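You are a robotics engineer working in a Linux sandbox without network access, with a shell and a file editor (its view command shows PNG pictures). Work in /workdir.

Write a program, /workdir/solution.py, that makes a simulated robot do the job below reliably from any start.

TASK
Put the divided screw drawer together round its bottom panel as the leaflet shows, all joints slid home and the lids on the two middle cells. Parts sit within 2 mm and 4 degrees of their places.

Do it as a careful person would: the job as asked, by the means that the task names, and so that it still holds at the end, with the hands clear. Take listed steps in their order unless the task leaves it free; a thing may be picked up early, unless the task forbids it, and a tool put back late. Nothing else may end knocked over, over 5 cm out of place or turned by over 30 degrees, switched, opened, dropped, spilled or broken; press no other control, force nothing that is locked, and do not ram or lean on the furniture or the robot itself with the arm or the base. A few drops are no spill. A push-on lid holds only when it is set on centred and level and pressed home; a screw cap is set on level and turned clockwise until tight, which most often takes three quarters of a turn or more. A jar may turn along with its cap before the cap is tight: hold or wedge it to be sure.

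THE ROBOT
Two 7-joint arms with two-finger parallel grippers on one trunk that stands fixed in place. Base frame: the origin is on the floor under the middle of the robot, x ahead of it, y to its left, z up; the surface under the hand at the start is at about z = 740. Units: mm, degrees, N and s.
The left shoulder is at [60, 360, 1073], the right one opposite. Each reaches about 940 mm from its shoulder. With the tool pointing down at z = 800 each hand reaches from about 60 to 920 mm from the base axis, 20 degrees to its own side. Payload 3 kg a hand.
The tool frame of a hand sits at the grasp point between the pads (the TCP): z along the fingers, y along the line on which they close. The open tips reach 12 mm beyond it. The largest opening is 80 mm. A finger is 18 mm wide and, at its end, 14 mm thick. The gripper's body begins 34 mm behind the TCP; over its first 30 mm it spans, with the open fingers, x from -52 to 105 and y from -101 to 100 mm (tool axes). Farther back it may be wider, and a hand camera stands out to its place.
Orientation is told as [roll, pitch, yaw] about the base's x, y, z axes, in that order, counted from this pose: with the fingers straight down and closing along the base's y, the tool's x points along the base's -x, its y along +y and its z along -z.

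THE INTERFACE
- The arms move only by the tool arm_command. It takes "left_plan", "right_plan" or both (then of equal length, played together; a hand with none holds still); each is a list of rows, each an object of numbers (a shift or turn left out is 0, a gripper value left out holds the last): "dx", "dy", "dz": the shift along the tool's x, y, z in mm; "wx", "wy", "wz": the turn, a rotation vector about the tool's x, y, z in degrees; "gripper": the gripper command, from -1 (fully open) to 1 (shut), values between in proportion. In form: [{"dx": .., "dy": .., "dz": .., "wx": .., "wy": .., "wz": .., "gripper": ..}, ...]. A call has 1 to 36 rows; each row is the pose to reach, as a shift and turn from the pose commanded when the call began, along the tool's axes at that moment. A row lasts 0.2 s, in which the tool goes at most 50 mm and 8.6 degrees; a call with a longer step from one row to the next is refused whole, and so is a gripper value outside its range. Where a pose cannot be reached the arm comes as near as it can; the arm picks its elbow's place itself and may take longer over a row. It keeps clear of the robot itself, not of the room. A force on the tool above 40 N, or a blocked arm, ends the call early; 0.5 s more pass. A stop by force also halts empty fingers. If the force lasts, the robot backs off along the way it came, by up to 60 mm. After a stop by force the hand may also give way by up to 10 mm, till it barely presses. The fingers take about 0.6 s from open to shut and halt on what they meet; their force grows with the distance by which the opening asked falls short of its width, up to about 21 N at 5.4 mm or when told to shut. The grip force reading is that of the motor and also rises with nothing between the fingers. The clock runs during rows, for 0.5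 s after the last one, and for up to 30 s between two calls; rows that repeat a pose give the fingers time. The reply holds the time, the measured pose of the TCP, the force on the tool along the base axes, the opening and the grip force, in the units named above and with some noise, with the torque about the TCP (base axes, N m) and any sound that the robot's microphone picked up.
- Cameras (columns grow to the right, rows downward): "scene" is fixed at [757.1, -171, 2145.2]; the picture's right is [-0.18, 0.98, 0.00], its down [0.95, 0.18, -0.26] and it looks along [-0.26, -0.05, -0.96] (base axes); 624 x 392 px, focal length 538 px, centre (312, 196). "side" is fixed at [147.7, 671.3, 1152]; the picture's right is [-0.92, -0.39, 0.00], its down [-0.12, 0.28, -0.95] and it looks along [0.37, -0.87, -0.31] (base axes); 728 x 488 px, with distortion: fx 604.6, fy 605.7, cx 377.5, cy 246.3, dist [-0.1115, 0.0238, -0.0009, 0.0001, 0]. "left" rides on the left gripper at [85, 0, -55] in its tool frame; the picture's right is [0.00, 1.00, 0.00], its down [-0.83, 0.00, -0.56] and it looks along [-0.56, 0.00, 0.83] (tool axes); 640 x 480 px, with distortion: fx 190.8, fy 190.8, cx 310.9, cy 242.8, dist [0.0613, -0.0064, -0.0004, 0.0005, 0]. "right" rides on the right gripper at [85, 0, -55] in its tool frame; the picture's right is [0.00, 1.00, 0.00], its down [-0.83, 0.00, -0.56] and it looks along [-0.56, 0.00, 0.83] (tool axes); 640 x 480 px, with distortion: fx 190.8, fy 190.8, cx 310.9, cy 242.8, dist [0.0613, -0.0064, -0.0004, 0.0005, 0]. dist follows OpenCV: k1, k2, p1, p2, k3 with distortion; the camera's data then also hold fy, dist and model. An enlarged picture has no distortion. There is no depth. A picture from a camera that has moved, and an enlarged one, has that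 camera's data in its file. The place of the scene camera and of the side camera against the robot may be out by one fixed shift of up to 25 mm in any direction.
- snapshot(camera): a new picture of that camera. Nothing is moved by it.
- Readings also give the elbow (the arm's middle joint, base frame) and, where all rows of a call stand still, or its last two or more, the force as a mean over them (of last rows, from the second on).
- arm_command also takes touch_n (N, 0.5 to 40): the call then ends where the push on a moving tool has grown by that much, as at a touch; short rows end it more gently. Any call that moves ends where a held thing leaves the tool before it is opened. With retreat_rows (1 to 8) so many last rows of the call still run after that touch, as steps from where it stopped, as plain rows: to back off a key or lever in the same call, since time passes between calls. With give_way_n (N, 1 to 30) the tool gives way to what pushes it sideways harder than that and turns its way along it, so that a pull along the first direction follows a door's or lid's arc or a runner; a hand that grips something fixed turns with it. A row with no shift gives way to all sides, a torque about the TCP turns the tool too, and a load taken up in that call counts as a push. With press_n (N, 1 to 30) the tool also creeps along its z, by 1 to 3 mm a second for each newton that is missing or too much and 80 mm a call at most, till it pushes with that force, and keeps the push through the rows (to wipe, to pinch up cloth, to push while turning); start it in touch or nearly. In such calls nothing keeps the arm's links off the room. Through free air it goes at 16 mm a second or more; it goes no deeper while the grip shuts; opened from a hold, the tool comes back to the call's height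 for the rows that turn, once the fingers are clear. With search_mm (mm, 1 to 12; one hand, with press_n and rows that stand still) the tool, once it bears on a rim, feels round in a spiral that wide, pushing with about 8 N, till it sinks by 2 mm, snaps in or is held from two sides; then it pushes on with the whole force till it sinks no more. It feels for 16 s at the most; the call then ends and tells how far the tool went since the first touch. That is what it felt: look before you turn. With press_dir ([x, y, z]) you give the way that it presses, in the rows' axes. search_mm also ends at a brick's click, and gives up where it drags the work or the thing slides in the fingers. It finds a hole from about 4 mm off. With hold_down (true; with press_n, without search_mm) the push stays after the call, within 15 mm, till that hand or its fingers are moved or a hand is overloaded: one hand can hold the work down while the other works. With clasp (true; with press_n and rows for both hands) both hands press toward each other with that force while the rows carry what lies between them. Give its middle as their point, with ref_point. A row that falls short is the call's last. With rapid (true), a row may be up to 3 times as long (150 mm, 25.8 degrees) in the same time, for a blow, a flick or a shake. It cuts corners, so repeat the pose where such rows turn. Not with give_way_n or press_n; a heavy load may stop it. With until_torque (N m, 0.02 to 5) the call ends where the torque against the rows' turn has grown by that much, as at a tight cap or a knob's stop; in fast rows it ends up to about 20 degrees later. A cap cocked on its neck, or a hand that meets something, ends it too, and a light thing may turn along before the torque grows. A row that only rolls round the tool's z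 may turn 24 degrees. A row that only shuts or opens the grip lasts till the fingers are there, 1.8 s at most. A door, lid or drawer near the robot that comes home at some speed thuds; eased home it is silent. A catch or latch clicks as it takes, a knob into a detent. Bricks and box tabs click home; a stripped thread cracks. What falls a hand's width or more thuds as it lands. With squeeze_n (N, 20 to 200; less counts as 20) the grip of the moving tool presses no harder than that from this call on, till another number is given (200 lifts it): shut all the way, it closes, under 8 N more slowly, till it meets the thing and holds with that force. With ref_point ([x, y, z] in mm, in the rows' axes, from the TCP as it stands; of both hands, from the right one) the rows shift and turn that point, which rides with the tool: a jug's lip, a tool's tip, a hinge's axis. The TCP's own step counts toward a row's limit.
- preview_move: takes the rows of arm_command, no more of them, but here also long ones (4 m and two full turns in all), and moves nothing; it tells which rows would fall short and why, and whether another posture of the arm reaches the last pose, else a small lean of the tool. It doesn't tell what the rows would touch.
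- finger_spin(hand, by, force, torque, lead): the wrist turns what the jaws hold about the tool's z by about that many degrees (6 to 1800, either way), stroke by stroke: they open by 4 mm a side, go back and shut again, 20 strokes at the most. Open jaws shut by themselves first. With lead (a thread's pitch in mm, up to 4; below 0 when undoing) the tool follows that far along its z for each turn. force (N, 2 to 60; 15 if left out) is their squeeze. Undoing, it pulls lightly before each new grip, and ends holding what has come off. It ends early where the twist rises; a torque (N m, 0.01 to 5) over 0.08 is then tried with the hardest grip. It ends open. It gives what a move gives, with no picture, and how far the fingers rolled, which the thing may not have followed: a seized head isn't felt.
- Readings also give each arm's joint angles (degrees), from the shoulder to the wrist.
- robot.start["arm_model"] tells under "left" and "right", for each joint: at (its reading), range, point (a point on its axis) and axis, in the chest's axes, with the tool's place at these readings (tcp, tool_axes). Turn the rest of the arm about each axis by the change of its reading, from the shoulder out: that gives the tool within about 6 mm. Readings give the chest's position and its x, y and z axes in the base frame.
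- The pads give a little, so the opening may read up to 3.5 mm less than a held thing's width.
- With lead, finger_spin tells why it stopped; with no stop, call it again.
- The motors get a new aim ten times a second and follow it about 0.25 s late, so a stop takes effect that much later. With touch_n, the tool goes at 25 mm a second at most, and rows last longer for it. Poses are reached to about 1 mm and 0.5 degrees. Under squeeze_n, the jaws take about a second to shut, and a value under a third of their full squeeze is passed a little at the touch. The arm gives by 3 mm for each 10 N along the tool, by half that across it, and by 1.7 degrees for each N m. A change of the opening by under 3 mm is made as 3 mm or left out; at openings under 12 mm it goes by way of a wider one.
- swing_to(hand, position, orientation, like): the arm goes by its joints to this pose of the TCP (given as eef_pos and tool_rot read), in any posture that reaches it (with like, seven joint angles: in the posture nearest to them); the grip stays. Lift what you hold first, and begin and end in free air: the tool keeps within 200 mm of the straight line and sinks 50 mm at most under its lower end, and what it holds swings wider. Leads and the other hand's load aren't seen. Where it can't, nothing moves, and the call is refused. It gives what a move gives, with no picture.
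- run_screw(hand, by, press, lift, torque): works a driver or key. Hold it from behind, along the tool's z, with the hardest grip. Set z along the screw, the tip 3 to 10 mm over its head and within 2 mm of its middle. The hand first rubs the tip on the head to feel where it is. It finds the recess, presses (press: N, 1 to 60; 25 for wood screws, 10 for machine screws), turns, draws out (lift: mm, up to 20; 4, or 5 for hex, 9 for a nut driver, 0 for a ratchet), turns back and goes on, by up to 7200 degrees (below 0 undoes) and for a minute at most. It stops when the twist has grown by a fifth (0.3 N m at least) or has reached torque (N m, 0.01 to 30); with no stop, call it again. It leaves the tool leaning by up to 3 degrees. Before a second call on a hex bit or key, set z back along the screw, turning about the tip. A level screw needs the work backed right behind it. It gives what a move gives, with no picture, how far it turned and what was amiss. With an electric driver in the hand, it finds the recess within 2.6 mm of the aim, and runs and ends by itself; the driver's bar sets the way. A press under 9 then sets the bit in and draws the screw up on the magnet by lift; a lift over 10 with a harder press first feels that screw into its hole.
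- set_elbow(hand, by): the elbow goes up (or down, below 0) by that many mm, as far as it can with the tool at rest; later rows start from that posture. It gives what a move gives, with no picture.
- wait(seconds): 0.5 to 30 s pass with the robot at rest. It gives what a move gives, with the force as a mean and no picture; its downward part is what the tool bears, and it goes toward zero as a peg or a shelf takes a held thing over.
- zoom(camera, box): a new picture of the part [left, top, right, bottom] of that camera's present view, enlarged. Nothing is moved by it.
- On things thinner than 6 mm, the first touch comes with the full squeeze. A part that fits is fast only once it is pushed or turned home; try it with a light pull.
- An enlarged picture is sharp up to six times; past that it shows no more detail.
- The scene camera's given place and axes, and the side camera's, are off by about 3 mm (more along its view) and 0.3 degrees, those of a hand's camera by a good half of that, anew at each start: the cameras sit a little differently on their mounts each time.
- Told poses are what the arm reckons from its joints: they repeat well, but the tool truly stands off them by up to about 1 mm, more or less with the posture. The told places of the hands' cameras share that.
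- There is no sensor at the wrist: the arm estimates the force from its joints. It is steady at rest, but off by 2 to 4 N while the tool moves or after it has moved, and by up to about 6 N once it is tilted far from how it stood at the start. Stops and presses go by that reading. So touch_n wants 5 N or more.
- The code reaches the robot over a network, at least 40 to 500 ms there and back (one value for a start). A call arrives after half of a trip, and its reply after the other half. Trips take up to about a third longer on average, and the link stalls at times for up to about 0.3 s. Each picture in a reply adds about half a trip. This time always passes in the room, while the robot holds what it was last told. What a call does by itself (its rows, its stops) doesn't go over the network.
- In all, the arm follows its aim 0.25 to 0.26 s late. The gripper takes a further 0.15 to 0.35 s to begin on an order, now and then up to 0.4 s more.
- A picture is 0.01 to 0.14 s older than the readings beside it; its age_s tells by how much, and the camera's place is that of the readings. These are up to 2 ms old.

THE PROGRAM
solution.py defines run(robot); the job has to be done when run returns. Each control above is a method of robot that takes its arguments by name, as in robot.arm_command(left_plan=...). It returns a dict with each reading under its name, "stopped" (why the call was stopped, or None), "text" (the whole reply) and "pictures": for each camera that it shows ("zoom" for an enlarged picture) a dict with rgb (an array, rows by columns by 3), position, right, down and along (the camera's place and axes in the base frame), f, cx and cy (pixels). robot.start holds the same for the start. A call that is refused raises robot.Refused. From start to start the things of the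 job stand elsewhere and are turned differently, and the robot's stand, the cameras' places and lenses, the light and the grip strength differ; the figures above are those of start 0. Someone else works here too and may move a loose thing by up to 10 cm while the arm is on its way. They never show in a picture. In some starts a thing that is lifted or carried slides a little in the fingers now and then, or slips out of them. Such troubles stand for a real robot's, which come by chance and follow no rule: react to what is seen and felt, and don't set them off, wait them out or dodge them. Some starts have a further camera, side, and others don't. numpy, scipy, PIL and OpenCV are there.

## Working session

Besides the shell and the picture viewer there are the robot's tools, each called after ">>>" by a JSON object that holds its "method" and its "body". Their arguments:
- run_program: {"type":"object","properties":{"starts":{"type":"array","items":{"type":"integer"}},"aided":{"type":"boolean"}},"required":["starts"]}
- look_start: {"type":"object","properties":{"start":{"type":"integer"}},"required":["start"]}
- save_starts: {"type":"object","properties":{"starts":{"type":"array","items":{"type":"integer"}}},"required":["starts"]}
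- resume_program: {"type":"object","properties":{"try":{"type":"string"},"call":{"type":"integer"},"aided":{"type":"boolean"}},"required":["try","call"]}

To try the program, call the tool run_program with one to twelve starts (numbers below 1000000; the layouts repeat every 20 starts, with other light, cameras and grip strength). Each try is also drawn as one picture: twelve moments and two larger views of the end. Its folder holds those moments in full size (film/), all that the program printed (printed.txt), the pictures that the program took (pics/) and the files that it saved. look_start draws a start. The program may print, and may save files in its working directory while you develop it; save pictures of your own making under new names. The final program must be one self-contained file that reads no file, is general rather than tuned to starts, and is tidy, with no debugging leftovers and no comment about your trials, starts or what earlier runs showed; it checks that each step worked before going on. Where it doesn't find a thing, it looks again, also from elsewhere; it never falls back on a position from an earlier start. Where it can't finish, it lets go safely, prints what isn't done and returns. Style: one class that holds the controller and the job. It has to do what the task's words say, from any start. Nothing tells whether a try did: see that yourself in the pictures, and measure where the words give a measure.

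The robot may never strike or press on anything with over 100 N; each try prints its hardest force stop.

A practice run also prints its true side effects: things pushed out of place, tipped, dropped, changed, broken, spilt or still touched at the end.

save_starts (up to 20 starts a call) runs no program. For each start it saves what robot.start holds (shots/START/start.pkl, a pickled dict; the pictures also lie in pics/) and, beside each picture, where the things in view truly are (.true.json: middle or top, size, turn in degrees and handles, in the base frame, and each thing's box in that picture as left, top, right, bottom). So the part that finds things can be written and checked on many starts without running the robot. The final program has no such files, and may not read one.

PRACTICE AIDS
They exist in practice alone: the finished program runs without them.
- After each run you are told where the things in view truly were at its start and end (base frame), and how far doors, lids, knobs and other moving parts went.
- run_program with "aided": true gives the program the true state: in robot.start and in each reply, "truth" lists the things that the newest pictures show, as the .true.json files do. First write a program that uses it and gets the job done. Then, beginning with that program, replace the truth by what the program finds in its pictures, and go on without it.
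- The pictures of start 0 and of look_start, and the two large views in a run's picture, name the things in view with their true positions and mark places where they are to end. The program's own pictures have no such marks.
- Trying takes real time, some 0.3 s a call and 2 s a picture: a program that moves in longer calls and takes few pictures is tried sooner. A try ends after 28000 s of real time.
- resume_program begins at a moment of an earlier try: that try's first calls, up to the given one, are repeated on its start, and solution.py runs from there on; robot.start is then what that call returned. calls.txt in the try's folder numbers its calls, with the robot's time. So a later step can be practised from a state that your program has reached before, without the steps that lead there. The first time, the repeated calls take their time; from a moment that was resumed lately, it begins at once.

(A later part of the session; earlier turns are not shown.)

```bash
cd /workdir; cat dev/src/c_plan.py
```

```text
# ---------------------------------------------------------------- the leaflet

def leaflet():
    """The steps in their order. A step's place is given in the panel's frame; each of its joints is a point and a
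    direction in which the part has to agree with one that is already there."""
    X, Y = (1, 0), (0, 1)
    steps = []

    def add(name, kind, x, y, z, yaw, joints):
        steps.append(Record(name=name, kind=kind, place=pose(x, y, z - 3, yaw), joints=joints))

    def both(*ends):
        return [(owner, point, way) for owner, point in ends for way in (X, Y)]

    add("front", "front", 0, -84.5, 36, 0, both(("panel", (-107, -81)), ("panel", (107, -81))))
    for name, s in (("left side", -1), ("right side", 1)):
        add(name, "side", 109 * s, 0, 36, 90 * s, both(("front", (109 * s, -80))) + [("front", (109 * s, 80), X)])
    add("back", "back", 0, 84.5, 36, 180, both(("left side", (-109, 80)), ("right side", (109, 80))))
    for i in (-1, 0, 1):
        add(f"short divider {i + 2}", "short", 53 * i, 0, 29, 90,
            both(("front", (53 * i, -78)), ("back", (53 * i, 78))))
    for i, y in enumerate((-26.5, 26.5)):
        add(f"long divider {i + 1}", "long", 0, y, 29, 0, both(("left side", (-105, y)), ("right side", (105, y))))
    for i, x in enumerate((-26.5, 26.5)):
        add(f"lid {i + 1}", "lid", x, 0, 57.5, 0,
            [(f"short divider {i + 1 + k}", (x, y), X) for k in (0, 1) for y in (-20, 20)]
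            + [(f"long divider {1 + k}", (x + dx, 0), Y) for k in (0, 1) for dx in (-20, 20)])
    return steps


STEPS = leaflet()
PLACES = {"panel": np.eye(4), **{step.name: step.place for step in STEPS}}
THICKNESS = {"front": 16, "back": 16, "side": 12, "short": 6, "long": 6, "lid": 13}
SYMMETRY = {"short": 180, "long": 180, "panel": 180, "lid": 90}

# Where the fingers take a part, in its own frame: along it and above its middle.
GRIPS = {"front": (0, 26), "back": (0, 26), "side": (10, 26), "short": (10, 17), "long": (34, 17), "lid": (0, 12)}

# How far above its place a part is when its joints first meet, and when the last of them has begun.
ENTRY = {"front": (7, 7), "back": (72, 69), "side": (72, 63), "short": (66, 66), "long": (66, 66), "lid": (7, 7)}
WALLS = "front", "left side", "right side", "back"

# A little to the safe side of edges that have no lead-in, along and through the part.
BIAS = {"front": (0, -0.6), "back": (0, -0.3), "left side": (-0.3, 0), "right side": (0.3, 0)}

# Where to try next when a part does not go in: along it, through it and turned.
ACROSS = [(0, y, yaw) for y, yaw in ((0, 0), (0, 0), (0.45, 0), (-0.45, 0), (0, 0.3), (0, -0.3), (0.8, 0), (-0.8, 0))]
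TRIES = {"front": [(0, 0, 0)], "side": ACROSS, "short": ACROSS, "long": ACROSS,
         "back": [(x, y, 0) for y in (0, -0.5) for x in (0, 0.45, -0.45, 0)],
         "lid": [(0, 0, 0)] * 2 + [(r * np.cos(a), r * np.sin(a), 0) for r in (0.6, 1.1) for a in np.arange(6) * 2.1 + r]}

# How closely a part is lined up: through it, and how many times that along it.
SLACK = {"front": (0.3, 1.2), "back": (0.3, 1.2), "side": (0.3, 1.2), "short": (0.2, 3), "long": (0.2, 3), "lid": (0.3, 1)}


def joint_target(step, built):
    """The pose that best meets the step's joints as the built parts really stand."""
    frames = {name: levelled(built[name].T @ inv(PLACES[name]), TABLE + 3) for name, _, _ in step.joints}
    frame = frames[step.joints[0][0]]
    rows, gaps = [], []
    for name, (x, y), (u, v) in step.joints:
        there = apply(inv(frame) @ frames[name], (x, y, 0))
        rows.append((u, v, np.radians(x * v - y * u)))
        gaps.append((there[0] - x) * u + (there[1] - y) * v)
    shift = np.linalg.lstsq(np.array(rows, float), np.array(gaps), rcond=None)[0]
    return frame @ pose(shift[0], shift[1], 0, shift[2]) @ step.place, np.abs(np.array(rows) @ shift - gaps).max()


def end_errors(part, place):
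    """Where the two ends of the part's underside are, seen from where they should be."""
    x, _, z = part.shape.half
    ends = np.array([(-x, 0, -z), (x, 0, -z)])
    return apply(inv(place) @ part.T, ends) - ends


# ---------------------------------------------------------------- reach

REACH = 310.0, 785.0
WRIST_MIDDLE = {"left": -45.0, "right": 45.0}
WRIST_RANGE = 164.0
PARK = {"left": pose(400, 560, 1060) @ DOWN, "right": pose(400, -600, 1060) @ DOWN}

# Where the hands look from: first the whole mat, then the same from other sides.
SURVEYS = ([("left", 420, 240, 1080, 0), ("left", 560, 20, 1080, 0),
            ("right", 560, -260, 1080, 0), ("right", 420, -520, 1080, 0)],
           [("right", 620, -520, 1040, 70), ("right", 400, -200, 1000, 0),
            ("left", 400, 0, 1000, 0), ("left", 620, 240, 1040, -70)])


def heading(tool):
    """The tool's turn about the vertical, and the lean that remains."""
    x, y, z, w = Rotation.from_matrix((tool @ DOWN)[:3, :3]).as_quat()
    yaw = np.degrees(2 * np.arctan2(z, w))
    return yaw, to_step(pose(yaw=-yaw) @ tool @ DOWN)[3:]


def bearing(hand, tool):
    x, y = tool[:2, 3] - SHOULDER[hand]
    return np.degrees(np.arctan2(y, x))


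def wrist_turn(hand, tool):
    """How far the last joint is from the middle of its range."""
    return wrap(heading(tool)[0] - bearing(hand, tool) - WRIST_MIDDLE[hand])


def stretch(hand, tool):
    """The level distance from the shoulder to the wrist."""
    return np.linalg.norm(apply(tool, (0, 0, -200))[:2] - SHOULDER[hand])


def within_reach(hand, point, margin=20.0):
    """The point, drawn towards the shoulder or pushed from it as far as the arm needs."""
    out = np.asarray(point[:2]) - SHOULDER[hand]
    return SHOULDER[hand] + unit(out) * np.clip(np.linalg.norm(out), REACH[0] + 2 * margin, REACH[1] - margin)


def straight(hand, start, end, shift, turn):
    """Poses on the straight way between two tool poses; the wrist turns the way that its range allows."""
    yaws = [wrist_turn(hand, T) + bearing(hand, T) + WRIST_MIDDLE[hand] for T in (start, end)]
    if abs(wrap(yaws[1] - yaws[0])) < 12:
        yaws[1] = yaws[0] + wrap(yaws[1] - yaws[0])
    a, b = (np.r_[T[:3, 3], yaw, heading(T)[1]] for T, yaw in zip((start, end), yaws))
    count = int(np.ceil(max(np.linalg.norm(b[:3] - a[:3]) / shift, np.linalg.norm(b[3:] - a[3:]) / turn, 0.5)))
    return [pose(*q[:4]) @ to_pose(np.r_[0, 0, 0, q[4:]]) @ DOWN for q in np.linspace(a, b, count + 1)[1:]]


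@cache
def grips_for(kind):
    """The ways to hold a part, each with its cost: the part's pose in the tool's frame."""
    along, up = GRIPS[kind]
    if kind == "lid":
        return [(2 * lean + flip % 90, inv(pose(0, 0, up + lean / 10, flip, lean) @ DOWN))
                for flip in range(0, 360, 45) for lean in (0, 15, 28)]
    return [(3 * abs(aside), inv(pose(yaw=flip) @ pose(-along - aside, 0, up) @ DOWN))
            for flip in (0, 180) for aside in ((0, 45) if kind == "long" else (0, 25))]


def carries(part, end, heights):
    """The hands and grips that can take the part to a pose, each with a cost for its discomfort."""
    options, kind = [], part.kind
    fingers = hand_points(THICKNESS[kind] + 16)
    for cost, grip in grips_for(kind):
        taking = part.T @ inv(grip)
        if not above(heights, apply(taking, fingers)):
            continue
        for hand, turn in product(SHOULDER, range(0, 360, SYMMETRY.get(kind, 360))):
            tools = taking, end @ pose(yaw=turn) @ inv(grip)
            spans = np.array([stretch(hand, T) for T in tools])
            strain = np.maximum(REACH[0] - spans, 0).sum() + 3 * np.maximum(spans - REACH[1], 0).sum()
            if strain < 55:
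                twist = [abs(wrist_turn(hand, T)) for T in tools]
                if max(twist) < WRIST_RANGE - 6:
                    comfort = cost + 4 * strain + max(twist) + 0.2 * sum(twist) + 0.4 * spans.sum()
                    options.append(Record(cost=comfort, hand=hand, part=part, grip=grip, turn=turn, tools=tools))
    return options


# ---------------------------------------------------------------- room to build

def spread_out(sites, points):
    """The points as they lie for each site (x, y, yaw)."""
    turn = np.exp(1j * np.radians(sites[:, 2:]))
    flat = (points[:, 0] + 1j * points[:, 1]) * turn + sites[:, :1] + 1j * sites[:, 1:2]
    return np.stack([flat.real, flat.imag, np.broadcast_to(points[:, 2], flat.shape)], -1)


def site_of(T):
    return np.array([T[0, 3], T[1, 3], yaw_of(T)])


def good_sites(sites, ground, mat, things, margin):
    """Which sites leave the margin round the drawer and round the hands at its walls, and lie within the reach of
    the hands that can fetch the boards."""
    outline = border((-127, -92.5), (127, 92.5), TABLE + 1)
    hands = [apply(raised(PLACES[name], TABLE + 3) @ pose(0, 0, 26, flip) @ DOWN, hand_points(26))
             for name in WALLS for flip in (0, 180)]
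    good = narrowed(mat, margin)[map_cells(spread_out(sites, outline))].all(1)
    heights = height_map(ground, [t for t in things if t.kind != "front"], margin)
    good[good] = above(heights, spread_out(sites[good], np.concatenate([outline] + hands)))
    for step, t in product(STEPS, things):
        if t.kind == step.kind:
            reached = np.zeros(len(sites), bool)
            for shoulder in SHOULDER.values():
                span = np.linalg.norm(spread_out(sites, step.place[None, :3, 3])[:, 0, :2] - shoulder, axis=1)
                if np.linalg.norm(t.T[:2, 3] - shoulder) < REACH[1]:
                    reached |= (span > REACH[0] + margin) & (span < REACH[1] - margin)
            good &= reached
    return good


PUSH_STRIDE = 20.0
PANEL_GYRATION = 72.0


@cache
def ways_to_push():
    """Pushes with both open fingertips on an edge of the panel, in the panel's frame. The panel follows the
    fingers as long as the line of force passes between them; it turns by that line's distance from its middle."""
    pushes = []
    for side, skew, miss, aside in product(range(4), (-15, 0, 15), (-44, -22, 0, 22, 44), (-28, 0, 28)):
        depth, width = SHAPES["panel"].half[[side % 2, 1 - side % 2]]
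        middle = -depth * np.tan(np.radians(skew)) - miss + aside
        if abs(middle) + 52 > width:
            continue
        edge, turn = pose(yaw=90 * side), np.degrees(PUSH_STRIDE * miss / PANEL_GYRATION ** 2)
        way = edge @ pose(yaw=skew)
        stride = way @ pose(yaw=turn / 2) @ pose(PUSH_STRIDE) @ pose(yaw=turn / 2) @ inv(way)
        motions = [np.linalg.matrix_power(stride, k) for k in range(6)]
        for flip, lean in product((0, 180), (0, 18)):
            tip = edge @ pose(-depth, middle, -2.4, 0, lean) @ pose(-9, 0, 12, flip) @ DOWN
            tools = [pose(*(edge[:3, 0] * -9)) @ tip] + [M @ tip for M in motions[1:]]
            pushes.append(Record(motions=motions, tools=tools, cost=abs(skew) + abs(aside) / 2 + lean + abs(miss) / 4))
    return pushes


def plan_pushes(start, ground, mat, things):
    """The fewest pushes that bring the panel to a good site; None if there is no way."""
    if good_sites(site_of(start)[None], ground, mat, things, 5)[0]:
        return []
    grid = np.array(list(product(range(300, 860, 8), range(-500, 300, 8), range(0, 180, 8))), float)
    grid = grid[narrowed(mat & (height_map(ground, things) <= TABLE), 40)[map_cells(grid)]]
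    for margin in (20, 12):
        goals = grid[good_sites(grid, ground, mat, things, margin)]
        if len(goals) > 20:
            break
    if not len(goals):
        return None
    tree = KDTree(np.concatenate([goals + (0, 0, turn) for turn in (-360, -180, 0, 180)]) * (1, 1, 2))
    pushes = ways_to_push()
    tools, motions = np.array([p.tools for p in pushes]), np.array([p.motions for p in pushes])
    hand = np.insert(hand_points(80), 3, 1, axis=1).T.astype(np.float32)
    rim = np.insert(border((-107.5, -81), (107.5, 81), 0, 25), 3, 1, axis=1).T.astype(np.float32)
    high = height_map(ground, things, 6)
    low = np.where(mat, height_map(ground, [t for t in things if t.kind in RACKS], 2), np.inf)
    beam = [Record(T=start, plan=[], cost=0.0)]
    for _ in range(5):
        reached = []
        for state in beam:
            here, ends = (state.T @ tools).astype(np.float32), (state.T @ motions).astype(np.float32)
            free = above(high, (here @ hand).swapaxes(2, 3)[..., :3], -0.5)
            free[:, 1:] &= above(low, (ends[:, 1:] @ rim).swapaxes(2, 3)[..., :3])
            sites = np.dstack([ends[..., 0, 3], ends[..., 1, 3], np.degrees(np.arctan2(ends[..., 1, 0], ends[..., 0, 0]))])
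            left = tree.query(sites * (1, 1, 2))[0]
            for name, shoulder in SHOULDER.items():
                out = here[..., :2, 3] - 200 * here[..., :2, 2] - shoulder
                span = np.linalg.norm(out, axis=2)
                facing = np.degrees(np.arctan2(-here[..., 1, 0], -here[..., 0, 0]) - np.arctan2(out[..., 1], out[..., 0]))
                able = (span > REACH[0]) & (span < REACH[1]) & (np.abs(wrap(facing - WRIST_MIDDLE[name])) < 145)
                for i, k in zip(*np.nonzero(np.logical_and.accumulate(free & able, axis=1)[:, 1:])):
                    cost = state.cost + pushes[i].cost + 4 * k + span[i, 0] / 50
                    reached.append((max(left[i, k + 1], 6) + cost / 40, cost, state, name, i, k + 1))
        beam, taken = [], set()
        for rank, cost, state, name, i, k in sorted(reached, key=lambda r: r[0]):
            T = state.T @ pushes[i].motions[k]
            cell = tuple(np.rint(site_of(T) / (20, 20, 10)))
            if cell not in taken and len(beam) < 30:
                taken.add(cell)
                push = Record(hand=name, tools=state.T @ tools[i, :k + 1], panels=state.T @ motions[i, :k + 1])
                beam.append(Record(T=T, plan=state.plan + [push], cost=cost))
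                if rank - cost / 40 < 6.5:
                    return beam[-1].plan
    return None


def drawer_at(T):
    return [thing(step.kind, T @ step.place) for step in STEPS[:4]] + [thing("panel", T)]


def sweep(pushes):
    """The heights that the panel and the fingers take up on their way."""
    heights = np.full(MAP_SHAPE, TABLE, np.float32)
    for push in pushes:
        points = [apply(T, SHAPES["panel"].corners) for T in push.panels]
        heights[footprint(np.concatenate(points + [apply(push.tools[0], border((-25, -70), (25, 70), 12))]))] += 1
    return widened(heights, 10)


def awkwardness(T, things, ground):
    """How hard it is for the hands to bring the walls to a panel at this pose."""
    return sum(min([option.cost for t in things if t.kind == step.kind for option in carries(t, T @ step.place, ground)],
                   default=5000) for step in STEPS[:4])


def free_spots(part, heights, mat):
    """Places on the mat where the part can stand, those with room round them and near it first."""
    room = CELL * cv2.distanceTransform((mat & (heights <= TABLE)).astype(np.uint8), cv2.DIST_L2, 5)
    sites = np.array(list(product(range(240, 860, 20), range(-800, 500, 20), range(0, 360, 45))), float)
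    sites[:, 2] += yaw_of(part.T)
    half = part.shape.half
    clear = room[map_cells(spread_out(sites, border(-half[:2], half[:2], 0, 15)))].min(1)
    cost = np.linalg.norm(sites[:, :2] - part.T[:2, 3], axis=1) - 4 * np.minimum(clear, 80)
    order = np.argsort(cost + np.abs(wrap(sites[:, 2] - yaw_of(part.T))))
    return [pose(x, y, TABLE + half[2], yaw) for x, y, yaw in sites[order[clear[order] > 25]][:2400:6]]
```

```bash
cd /workdir; sed -n 1,330p dev/src/d_job.py
```

```text
class Trouble(Exception):
    """A step did not go as planned."""


class Unseen(Trouble):
    """The pictures do not show the part in the fingers."""


class DrawerJob:
    CRUISE = 915.0
    SCATTER = np.array([0.45, 0.45, 0.45, 0.2, 0.2, 0.2])

    def __init__(self, robot):
        self.robot = robot
        self.tool, self.gap, self.force = {}, {}, {}
        self.read(robot.start)
        self.aim = dict(self.tool)
        self.doubt = {h: np.diag(self.SCATTER ** 2) for h in SHOULDER}
        self.lens = {h: self.view_of(h, robot.start["pictures"][h], np.eye(4)) for h in SHOULDER}
        self.mount = {h: np.eye(4) for h in SHOULDER}
        self.ground = np.full(MAP_SHAPE, TABLE, np.float32)
        self.calibrated = set()
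        self.mat = None
        self.racks = [rack(kind) for kind in RACKS]
        self.built = {"panel": thing("panel", pose(z=TABLE + 3))}
        self.things = [self.built["panel"], *sum(self.racks, [])] + [thing("lid", pose(z=TABLE + 12.5)) for _ in range(2)]
        self.held = None

    def log(self, *words):
        pass

    # ------------------------------------------------------------ moving

    def read(self, reply):
        for h in SHOULDER:
            roll, pitch, yaw = reply[h + "_tool_rot"]
            self.tool[h] = pose(*reply[h + "_eef_pos"], yaw, pitch, roll) @ DOWN
            self.gap[h] = reply[h + "_finger_gap"]
            self.force[h] = np.array(reply[h + "_contact_force"])

    def load(self, hand):
        return np.linalg.norm(self.force[hand])

    def rows(self, hand, poses, opening=None):
        back = inv(self.aim[hand])
        rows = [dict(zip(("dx", "dy", "dz", "wx", "wy", "wz"), map(float, to_step(back @ T)))) for T in poses]
        if opening is not None:
            rows[0]["gripper"] = float(np.clip(1 - opening / 40, -1, 1))
        return {hand + "_plan": rows}

    def follow(self, hand, planned, doubt):
        """Keeps track of the commanded pose, from which all rows count but which no reading tells."""
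        carry = adjoint(inv(planned) @ self.aim[hand])
        spread = carry @ self.doubt[hand] @ carry.T + np.diag((doubt * self.SCATTER) ** 2)
        scatter = self.SCATTER * max(self.load(hand) - 4, 1)
        gain = spread @ inv(spread + np.diag(scatter ** 2))
        miss = to_step(inv(planned) @ self.tool[hand])
        self.aim[hand], self.doubt[hand] = planned @ to_pose(gain @ miss), spread - gain @ spread
        self.log("miss", miss)

    def play(self, hand, poses, opening=None, **options):
        """Runs the tool through the poses and tells whether a touch ended that early."""
        for first in range(0, len(poses), 36):
            part, start = poses[first:first + 36], self.aim[hand]
            reply = self.robot.arm_command(**self.rows(hand, part, opening), **options)
            self.read(reply)
            stop, end = reply["stopped"] or "", part[-1].copy()
            touched = "on the row's line" in stop
            if touched:
                way = unit((end - start)[:3, 3])
                end[:3, 3] = start[:3, 3] + way * (way @ (self.tool[hand] - start)[:3, 3])
            if touched or "press_n" in options:
                self.follow(hand, end, np.array([1, 1, 2 if touched else 8, 0.3, 0.3, 0.3]))
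            elif stop or (np.linalg.norm((end - self.tool[hand])[:3, 3]) > 9 and self.load(hand) < 10):
                stop = stop or "the arm does not reach that far"
                self.aim[hand] = self.tool[hand]
                self.follow(hand, self.tool[hand], 3)
            else:
                self.follow(hand, end, 0.1)
            if self.held and self.held.hand == hand and opening is None and self.gap[hand] < 2:
                self.held.part.T, self.held = self.tool[hand] @ self.held.grip, None
                raise Trouble("the part slipped out of the fingers")
            if stop and "touch_n" not in options:
                raise Trouble(stop)
            if stop:
                return True
        return False

    def move(self, hand, target, opening=None, shift=35.0, **options):
        return self.play(hand, straight(hand, self.aim[hand], target, shift, 7.5), opening, **options)

    def shift(self, hand, by, pace, **options):
        return self.move(hand, pose(*by) @ self.aim[hand], shift=pace, **options)

    def grip(self, hand, opening):
        self.play(hand, [self.aim[hand]] * 2, opening)

    def rise(self, hand, z, opening=None):
        if self.aim[hand][2, 3] < z - 1:
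            self.move(hand, raised(self.aim[hand], z - self.aim[hand][2, 3]), opening, 20.0)

    def travel(self, hand, target, opening=None):
        """Goes up, over and down to the target, with the other hand out of the way."""
        self.park(OTHER[hand])
        self.rise(hand, self.CRUISE)
        self.move(hand, raised(target, max(self.CRUISE - target[2, 3], 0)), opening)
        if target[2, 3] < self.CRUISE:
            self.move(hand, target, shift=20.0)

    def reaches(self, hand, tools):
        """Whether the arm can visit these poses one after the other."""
        self.park(OTHER[hand])
        poses = [self.aim[hand]]
        for T in tools:
            over = raised(T, max(self.CRUISE - T[2, 3], 0))
            poses += straight(hand, poses[-1], over, 150.0, 30.0) + [T, over]
        return not self.robot.preview_move(**self.rows(hand, poses[1:37])).get(hand + " hand would fall short")

    def park(self, hand):
        if np.linalg.norm((self.aim[hand] - PARK[hand])[:3, 3]) > 20:
            self.rise(hand, 980.0)
            self.move(hand, PARK[hand], shift=45.0)

    # ------------------------------------------------------------ looking

    def view_of(self, hand, picture, mount):
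        view = make_view(picture, hand, self.tool[hand], self.gap[hand])
        view.camera = view.told @ mount
        return view

    def look(self, hand, points=None):
        """A picture from the hand's camera, enlarged to the points if any are given."""
        if points is None:
            return self.view_of(hand, self.robot.snapshot(camera=hand)["pictures"][hand], self.mount[hand])
        lens = self.lens[hand]
        size = np.array(lens.image.shape[1::-1], float)
        uv = np.clip(project(lens, apply(lens.tool @ inv(self.tool[hand]), points)), 0, size * (1, 0.85))
        span = size * np.clip((1.06 * np.ptp(uv, axis=0) + 12) / size, 1 / 6, 1).max()
        corner = np.clip((uv.min(0) + uv.max(0) - span) / 2, 0, size - span)
        reply = self.robot.zoom(camera=hand, box=[float(v) for v in (*corner, *(corner + span))])
        return self.view_of(hand, reply["pictures"]["zoom"], self.mount[hand])

    def others(self, *things):
        return without(self.things, things)

    def near(self, part):
        """The things that reach high enough and close enough to hide some of the part."""
        low = apply(part.T, part.shape.corners)[:, 2].min()
        return [t for t in self.others(part) if t.T[2, 3] + t.shape.half[2] > low + 3
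                and np.linalg.norm((t.T - part.T)[:2, 3]) < 200]

    def refit(self, views, things, least=0.5, **options):
        """Moves the things, as one, to where the pictures show them, if they do."""
        result = fit(views, things, self.others(*things), **options)
        self.log("fit", [t.kind for t in things], result)
        if result.support >= least:
            for t in things:
                t.T = result.motion @ t.T
        return result.support >= least

    def survey(self):
        """Looks over the whole mat, and again from elsewhere if need be, until everything is accounted for."""
        views = []
        for spots in SURVEYS:
            for hand, x, y, z, yaw in spots:
                self.travel(hand, pose(x, y, z, yaw) @ DOWN)
                views.append(self.look(hand))
            missing = self.recognise(views)
            if not missing:
                self.ground = ground_of(views, self.things, self.mat)
                return
        raise Trouble("not found: " + ", ".join(t.kind for t in missing))

    def recognise(self, views):
        """Confirms or finds the drawer, the stands with their boards and the loose parts; gives what is missing."""
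        plans = cache(lambda z: plan_view(views, z))
        self.mat = mat_of(plans(TABLE))
        groups = [list(self.built.values())] + self.racks
        groups += [[t] for t in self.others(*sum(groups, []), self.held and self.held.part)]
        moved = [group for group in groups if not self.refit(views, group, 0.62, window=(5, 5, 0, 0, 0, 3))]
        for group in moved:
            home = inv(levelled(group[0].T, 0))
            for t in group:
                t.T = home @ t.T
        return [group[0] for group in moved if not self.search(views, plans, group)]

    def search(self, views, plans, group):
        """Searches the mat for a group of things that stands at the origin, and moves it to where it is found."""
        lead, others = group[0], self.others(*group)
        period = SYMMETRY.get(lead.kind, 360) if len(group) == 1 else 360
        allowed = self.mat & (height_map(self.ground, others, 0) <= TABLE + 6)
        results = []
        for _, T in scan(plans, group, allowed, np.arange(0, period, 9 if lead.kind == "lid" else 3), 4):
            result = fit(views, [thing(t.kind, T @ t.T) for t in group], others, window=(5, 5, 0, 0, 0, 4))
            results.append((result.support * min(result.seen / 20, 1), result.motion @ T))
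        support, T = max(results, key=lambda result: result[0], default=(0, None))
        self.log("search", lead.kind, [round(float(r[0]), 2) for r in results], T)
        if support > 0.6:
            for t in group:
                t.T = T @ t.T
        return support > 0.6

    def calibrate(self, hand):
        """Finds how the hand's camera truly sits, from pictures of the panel at several turns of the wrist."""
        panel = self.built["panel"]
        x, y = within_reach(hand, panel.T[:2, 3])
        middle = bearing(hand, pose(x, y))
        views = []
        for turn, aside, z in ((-80, 0, 930), (0, -110, 960), (0, 110, 960), (80, 0, 930), (0, 0, self.CRUISE)):
            self.travel(hand, pose(x, y, z, middle) @ pose(0, aside, 0, turn) @ DOWN, 80)
            views.append(self.look(hand, apply(panel.T, 1.05 * panel.shape.corners)))
        result = fit_mount(views, panel, self.others(panel))
        self.log("mount", hand, result, to_step(result.mount))
        if not result or result.support < 0.6:
            raise Trouble("the panel is not where it was")
        self.mount[hand], panel.T = result.mount, result.T
        self.calibrated.add(hand)

    def look_at_drawer(self, hand):
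        """Measures each built part in two pictures from above, and gives its ends' errors against its place."""
        parts, views = list(self.built.values()), []
        middle = pose(*self.frame()[:2, 3], 960, yaw_of(self.frame()))
        middle = min((middle @ pose(yaw=k) for k in range(0, 360, 90)), key=lambda T: abs(wrist_turn(hand, T @ DOWN)))
        for x, y in ((5, -55), (85, 55)):
            tool = middle @ pose(x, y) @ DOWN
            tool[:2, 3] = within_reach(hand, tool[:2, 3])
            self.travel(hand, tool, 80)
            views.append(self.look(hand, np.concatenate([apply(t.T, 1.04 * t.shape.corners[1::2]) for t in parts])))
        self.refit(views, parts, window=(3, 3, 0, 0, 0, 1.5))
        seen = {}
        for name, t in self.built.items():
            if name == "panel" or name in WALLS:
                sigma = (1, 1, 0, 0, 0, 0.7) if name == "panel" else (1, 1, 1, 0, 0.5, 0.7)
                seen[name] = self.refit(views, [t], sigma=sigma, window=(1.5, 1.5, 0, 0, 0, 1))
            else:
                t.T = self.frame() @ PLACES[name]
                sigma = (0.7, 0.7, 1.5, 2, 2, 1) if t.kind == "lid" else (0.15, 0.7, 1.5, 0, 0.7, 0.4)
                seen[name] = self.refit(views, [t], sigma=sigma, window=(0, 1, 4, 0, 0, 0))
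        errors = {name: end_errors(t, self.frame() @ PLACES[name]) for name, t in self.built.items() if seen[name]}
        for name, t in self.built.items():
            self.log("   ", name, errors[name].ravel() if seen[name] else "unseen")
            t.T = levelled(t.T, TABLE + 3 + PLACES[name][2, 3])
        return errors

    def frame(self):
        """The drawer's frame: the panel's, or the middle of the walls once they hide its edges."""
        if "back" not in self.built:
            return self.built["panel"].T
        panel = self.built["panel"].T
        steps = [to_step(inv(panel) @ self.built[name].T @ inv(PLACES[name])) for name in WALLS]
        return levelled(panel @ to_pose(np.mean(steps, 0)), TABLE + 3)

    # ------------------------------------------------------------ picking up

    def choose_carry(self, parts, place):
        """The most comfortable way, if there is one, to take one of the parts to the place."""
        options = [option for part in parts
                   for option in carries(part, place, height_map(self.ground, self.others(part)))]
        options.sort(key=lambda option: option.cost)
        return next((option for option in options[:10] if self.reaches(option.hand, option.tools)), None)

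    def pick(self, carry):
        hand, part, grip = carry.hand, carry.part, carry.grip
        opening = THICKNESS[part.kind] + 16
        over = raised(part.T @ inv(grip), 125)
        if part.kind != "lid":
            over = over @ pose(part.shape.half[0] - 112 + grip[0, 3])
            over[:2, 3] = within_reach(hand, over[:2, 3], 0)
        self.travel(hand, over, opening)
        view = self.look(hand, apply(part.T, part.shape.corners[1::2] + np.sign(part.shape.corners[1::2]) * (6, 6, 0)))
        if not self.refit([view], [part], window=(5, 5, 0, 0, 0, 2.5)):
            raise Trouble("the part is not where it was")
        self.move(hand, raised(part.T @ inv(grip), 45), shift=25.0)
        if self.move(hand, part.T @ inv(grip), shift=5.0, touch_n=12):
            raise Trouble("the fingers met something on their way down")
        self.grip(hand, 0)
        if abs(self.gap[hand] - THICKNESS[part.kind] + 0.5) > 3:
            raise Trouble("the fingers did not close on the part")
        self.hold(carry)
        self.racks = [without(group, [part]) for group in self.racks]
        self.shift(hand, (0, 0, 24), 6.0)

    def hold(self, carry):
        """Notes how the part sits in the fingers, which have centred it and, if it is a board, squared it."""
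        hand, part, grip = carry.hand, carry.part, carry.grip
        off = to_step(inv(self.tool[hand]) @ part.T @ inv(grip))
        off[[1] if part.kind == "lid" else [1, 3, 5]] = 0
        self.held = Record(hand=hand, part=part, grip=to_pose(off) @ grip, turn=carry.turn, meant=grip, merit=1.0)

    def close_look(self):
        """Measures how the part sits in the fingers; the pictures also show what lies below it. A fit that is
        worse than the last one means that the part has slid, and it is then searched for more widely."""
        held = self.held
        hand, part, tool = held.hand, held.part, self.tool[held.hand]
        if part.kind == "lid":
            spans, sigma = [((45, -36, 20), (-20, 36, 10))], (3, 1, 3, 1.5, 3, 3)
        else:
            spans, sigma = [((99, 0, -6), (40, 0, -6)), ((60, 0, -6), (-90, 0, -6))], (3, 0.7, 3, 0, 2, 0.4)
        views = [self.look(hand, apply(tool, span)) for span in spans]
        part.T = tool @ held.grip
        options = dict(kind=part.kind, others=self.near(part), frame=tool, top_only=False)
        result = fit_from([part.T], views, sigma=sigma, **options)
        self.log("fit", result)
        if result.merit < held.merit - 0.06:
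            starts = [tool @ pose(x, 0, z, 0, pitch) @ held.grip
                      for x, z, pitch in product((0, -5, 5), (1, -4, 6, 11), (0, -6, 6))]
            wider = fit_from(starts, views, sigma=np.multiply(sigma, (3, 1.5, 3, 1, 3, 1)),
                             window=(3, 1.5, 3, 0, 3, 0), **options)
            self.log("wider", wider)
            result = wider if wider.merit > result.merit + 0.03 else result
        if result.support < 0.5:
            raise Unseen("the part in the fingers is not seen")
        part.T, held.grip, held.merit = result.T, inv(tool) @ result.T, result.merit
        self.log("in hand", to_step(held.grip @ inv(held.meant)))
        return views

    # ------------------------------------------------------------ fitting

    def misfit(self, place):
        """Where the held part's two lower corners are, seen from where they should be."""
        return end_errors(thing(self.held.part.kind, self.tool[self.held.hand] @ self.held.grip), place)

    def height(self, place):
        """How far above its place the held part is where the fingers have it."""
        return self.tool[self.held.hand][2, 3] - apply(place @ inv(self.held.grip), (0, 0, 0))[2]

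    def align(self, place, slack, along=3.0):
        """Brings the held part to the place. The arm ends each approach a little off, so it approaches anew
```

```bash
cd /workdir; sed -n 330,620p dev/src/d_job.py
```

```text
        """Brings the held part to the place. The arm ends each approach a little off, so it approaches anew
        until the readings are good: first in turn, then in position. Along the part the slack is wider."""
        hand, length = self.held.hand, 2 * self.held.part.shape.half[0]
        nudge = np.zeros(4)

        def goal(away):
            x, y, z, yaw = nudge + away
            return place @ pose(x, y, z, yaw) @ inv(self.held.grip)

        self.move(hand, goal(np.zeros(4)), shift=4.0)
        for attempt in range(12):
            a, b = self.misfit(place)
            if abs(b[1] - a[1]) < slack * (1 + attempt / 8):
                break
            nudge[3] -= np.degrees((b[1] - a[1]) / length) / (attempt + 3)
            self.play(hand, [goal(np.array([0, 0, 0, (-1) ** attempt * (1.2 + 0.17 * attempt)]))] * 2
                      + [goal(np.zeros(4))])
        for attempt in range(16):
            off = self.misfit(place).mean(0)
            if np.hypot(off[0] / along, off[1]) < 0.6 * slack * (1 + attempt / 8):
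                break
            nudge[:2] -= off[:2] / (attempt + 3)
            away = goal(np.zeros(4))
            away[:2, 3] += (2.3 + 0.13 * attempt) * (-1) ** np.array([attempt, attempt // 2])
            self.play(hand, [away] * 2 + [goal(np.zeros(4))])
        self.log("aligned", self.misfit(place).ravel())

    def sight(self, step, rough=False):
        """Measures the held part and the drawer below it, and gives the part's place in its joints."""
        views = self.close_look()
        if step.kind == "lid":
            views = [self.look(self.held.hand, apply(self.frame(), list(product((-85, 85), (-60, 60), (55,)))))]
        parts = list(self.built.values())
        heights = [t.T[2, 3] for t in parts]
        if not self.refit(views, parts, sigma=(2, 2, 0.5, 0, 0, 1), window=(3, 3, 0, 0, 0, 1.5) if rough else (0,) * 6):
            raise Trouble("the drawer is not where it was")
        for name in () if rough else sorted({name for name, _, _ in step.joints}):
            self.refit(views, [self.built[name]], sigma=(0.15, 0.15, 0, 0, 0, 0.07))
        for t, z in zip(parts, heights):
            t.T = levelled(t.T, z)
        target, strain = joint_target(step, self.built)
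        self.log("target", target, "strain", strain)
        return target

    def insert(self, step):
        """Starts the held part into its joints and slides it home, trying a little aside each time that it jams."""
        hand, (first, last) = self.held.hand, ENTRY[step.kind]
        turned = pose(yaw=self.held.turn)
        self.travel(hand, raised(joint_target(step, self.built)[0] @ turned, first + 22) @ inv(self.held.grip))
        target = self.sight(step, rough=True)
        for x, y, yaw in TRIES[step.kind]:
            self.move(hand, raised(target @ turned, first + 4) @ inv(self.held.grip), shift=10.0)
            target = self.sight(step)
            start = target @ pose(*BIAS.get(step.name, (0, 0))) @ pose(x, y, 0, yaw) @ turned
            self.align(raised(start, first + 2.5), *SLACK[step.kind])
            if (step.kind == "front" or self.enter(start, last)) and self.slide_home(step, target @ turned):
                return
            self.shift(hand, (0, 0, first + 4 - self.misfit(start)[:, 2].min()), 4.0)
        raise Trouble("it does not go into its joints")

    def enter(self, place, last):
        """Lowers the part a little way into its joints, and tells whether both ends went along."""
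        self.shift(self.held.hand, (0, 0, last - 4.5 - self.misfit(place)[:, 2].mean()), 1.5, touch_n=14)
        self.close_look()
        self.log("ENTRY", self.misfit(place).ravel() - (0, 0, last, 0, 0, last))
        return self.misfit(place)[:, 2].max() < last - 1.5

    def slide_home(self, step, place):
        """Lowers the started part and tells whether it stands. A wall's foot has to pass the edge of the panel."""
        hand = self.held.hand
        outward = -place[:3, 1]
        for attempt in range(4):
            if step.name in WALLS:
                self.shift(hand, (0, 0, 9 - self.misfit(place)[:, 2].min()), 5.0, touch_n=14)
                inward = self.misfit(self.built["panel"].T @ step.place)[:, 1].max()
                self.log("inward", inward)
                if inward > 0.1 - 0.7 * attempt and self.height(place) < 14:
                    self.shift(hand, outward * (1.0 if attempt else inward + 0.5), 1.0)
            elif attempt:
                self.shift(hand, (0, 0, 3), 2.0)
            self.shift(hand, (0, 0, -5 - self.height(place)), 2.5, touch_n=10 + 2 * attempt)
            if step.kind not in ("short", "long") or self.height(place) > 1.8:
                self.close_look()
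            self.log("DOWN", self.misfit(place).ravel(), self.height(place))
            if self.height(place) < 1.8:
                return True
            if np.ptp(self.misfit(place)[:, 2]) > 6:
                break
        return False

    def draw_up(self, place):
        """Slides the standing wall in the fingers to the place."""
        hand = self.held.hand
        self.shift(hand, (0, 0, 1.2 + (self.tool[hand] - self.aim[hand])[2, 3]), 2.0)
        for _ in range(3):
            off = place[:3, :2] @ self.misfit(place).mean(0)[:2]
            if np.abs(off).max() < 0.55:
                break
            self.shift(hand, -off, 1.0)
        self.shift(hand, (0, 0, -1.2), 2.0)
        self.log("DRAWN", self.misfit(place).ravel())

    def let_go(self):
        hand, part = self.held.hand, self.held.part
        part.T, self.held = self.tool[hand] @ self.held.grip, None
        self.grip(hand, THICKNESS[part.kind] + 10)
        self.shift(hand, (0, 0, 40), 10.0)

    def put_down(self, spot):
        """Stands the held part on the mat."""
        hand, part = self.held.hand, self.held.part
        self.travel(hand, raised(spot, 25) @ inv(self.held.grip))
        with suppress(Unseen):
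            self.close_look()
        self.move(hand, raised(spot, 20) @ inv(self.held.grip), shift=5.0, touch_n=8)
        self.shift(hand, (0, 0, -35), 3.0, touch_n=7)
        self.let_go()
        part.T = levelled(part.T, spot[2, 3])

    def set_aside(self, part, place, heights):
        """Moves a part to a free spot from which it can later be taken to its place."""
        spots = (spot for spot in free_spots(part, heights, self.mat) if carries(thing(part.kind, spot), place, heights))
        for spot in spots:
            carry = self.choose_carry([part], spot)
            if carry:
                self.pick(carry)
                self.put_down(spot @ pose(yaw=carry.turn))
                return
        raise Trouble(f"no hand can move the {part.kind}")

    # ------------------------------------------------------------ making room

    def make_room(self):
        """Pushes the panel to where there is room for the walls and both hands reach, and clears the lids away."""
        panel = self.built["panel"]
        lids = [t for t in self.things if t.kind == "lid"]
        fixed = self.others(panel, *lids, self.held and self.held.part)
        for _ in range(16):
            pushes = plan_pushes(panel.T, self.ground, self.mat, fixed)
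            self.log("PUSHES", None if pushes is None else [(p.hand, site_of(p.panels[-1])) for p in pushes])
            if pushes is None:
                raise Trouble("there is no room round the panel")
            site = pushes[-1].panels[-1] if pushes else panel.T
            place = site @ PLACES["lid 1"]
            taken = np.maximum(height_map(self.ground, fixed + drawer_at(site), 6), sweep(pushes))
            hindrance = [t for t in lids if (taken[footprint(apply(t.T, t.shape.corners))] > TABLE).any()
                         or not carries(t, place, taken)]
            if hindrance:
                self.set_aside(hindrance[0], place, height_map(taken, without(lids, hindrance[:1]), 0))
            elif pushes:
                self.push(pushes[0])
            else:
                panel.T = min((panel.T, panel.T @ pose(yaw=180)), key=lambda T: awkwardness(T, fixed, self.ground))
                return
        raise Trouble("the panel does not go where there is room")

    def push(self, push):
        hand, panel = push.hand, self.built["panel"]
        self.travel(hand, raised(push.tools[0], 110), 80)
        before = panel.T
        self.find_panel(hand, (4, 4, 0, 0, 0, 2))
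        tools = panel.T @ inv(before) @ push.tools
        self.move(hand, raised(tools[0], 30), shift=15.0)
        if self.move(hand, tools[0], shift=4.0, touch_n=10):
            raise Trouble("the fingers met something beside the panel")
        self.play(hand, [T for a, b in zip(tools, tools[1:]) for T in straight(hand, a, b, 5.0, 5.0)], touch_n=15)
        panel.T = levelled(self.tool[hand] @ inv(tools[1]) @ panel.T @ inv(before) @ push.panels[1], TABLE + 3)
        self.shift(hand, 4 * unit((self.tool[hand] - panel.T)[:3, 3] * (1, 1, 0)), 4.0)
        self.rise(hand, self.CRUISE)
        self.log("PUSHED", panel.T)
        self.find_panel(hand, (12, 12, 0, 0, 0, 8))
        self.log("PUSHED", panel.T)

    def find_panel(self, hand, window):
        panel = self.built["panel"]
        if not self.refit([self.look(hand, apply(panel.T, 1.2 * panel.shape.corners))], [panel], 0.6, window=window):
            raise Trouble("the panel is not where it was")

    # ------------------------------------------------------------ the job

    def prepare(self):
        if self.mat is None:
            self.survey()
        for hand in sorted(set(SHOULDER) - self.calibrated):
            self.calibrate(hand)
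        self.make_room()

    def fetch(self, step):
        place = joint_target(step, self.built)[0]
        parts = [t for t in self.others(*self.built.values()) if t.kind == step.kind]
        carry = self.choose_carry(parts, place)
        if not carry:
            self.set_aside(parts[0], place, height_map(self.ground, self.others(parts[0]) + drawer_at(self.frame())))
            carry = self.choose_carry(parts, place)
        if not carry:
            raise Trouble("no hand reaches both the part and its place")
        self.pick(carry)

    def add(self, step):
        """Does one step of the leaflet and checks it."""
        self.log("=====", step.name)
        if len(self.built) == 1 and not self.held:
            self.prepare()
        if not self.held:
            self.fetch(step)
        held = self.held
        self.insert(step)
        if step.name in WALLS:
            owner = "panel" if step.name == "front" else "front"
            self.draw_up(self.built[owner].T @ inv(PLACES[owner]) @ step.place)
        self.let_go()
        held.part.T = levelled(held.part.T @ pose(yaw=-held.turn), TABLE + 3 + step.place[2, 3])
        self.built[step.name] = held.part
        if step.name in self.inspect(held.hand):
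            del self.built[step.name]
            raise Trouble("it does not sit in its place")

    def inspect(self, hand):
        """Presses down what stands proud, and names the parts that are still not in their places."""
        for last in (False, False, True):
            errors = self.look_at_drawer(hand)
            proud = [name for name, ends in errors.items() if ends[:, 2].max() > 1.5]
            if last or not proud:
                break
            self.press_down(proud[0], errors[proud[0]])
        return [name for name in list(self.built)[1:]
                if name not in errors or np.abs(errors[name]).max() > 2.3]

    def press_down(self, name, ends):
        part = self.built[name]
        x, _, z = part.shape.half
        along = 0 if part.kind == "lid" else np.clip(np.ptp(ends[:, 2]), 0, 2) * 0.3 * x * np.sign(ends[1, 2] - ends[0, 2])
        tools = [part.T @ pose(along, 0, z + 12, turn) @ DOWN for turn in (0, 180)]
        hand, tool = min(product(SHOULDER, tools), key=lambda pair: stretch(*pair) + abs(wrist_turn(*pair)))
        self.log("NOTE press", name)
        self.travel(hand, raised(tool, ends[:, 2].max() + 15), 0)
        self.move(hand, raised(tool, -6), shift=3.0, touch_n=15)
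        self.rise(hand, self.CRUISE)

    def recover(self):
        """Gets the hands up and finds out anew where everything is."""
        for hand in SHOULDER:
            holding = self.held and self.held.hand == hand
            self.rise(hand, self.CRUISE, None if holding else max(self.gap[hand], 24))
        self.survey()

    def persist(self, step):
        for attempt in range(6):
            try:
                if attempt:
                    self.recover()
                return self.add(step)
            except (Trouble, self.robot.Refused) as trouble:
                print(f"{step.name}: {trouble}")
                self.log("TROUBLE", trouble)
        raise Trouble("no more tries")

    def withdraw(self):
        """Stands a part that is still in the fingers on the mat, and takes both hands away."""
        with suppress(Trouble, self.robot.Refused):
            if self.held:
                hand, part = self.held.hand, self.held.part
                self.rise(hand, self.CRUISE)
                part.T = self.tool[hand] @ self.held.grip
                spots = free_spots(part, height_map(self.ground, self.others(part)), self.mat)
                self.put_down(next(T for T in spots if self.reaches(hand, [T @ inv(self.held.grip)])))
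        for hand in SHOULDER:
            with suppress(Trouble, self.robot.Refused):
                self.park(hand)

    def work(self):
        try:
            for step in STEPS:
                self.persist(step)
            faults = self.inspect(min(SHOULDER, key=lambda hand: stretch(hand, self.frame() @ DOWN)))
        except (Trouble, self.robot.Refused):
            faults = [step.name for step in STEPS if step.name not in self.built]
        self.withdraw()
        print("Not done: " + ", ".join(faults) if faults else "The drawer is put together.")


def run(robot):
    DrawerJob(robot).work()
```

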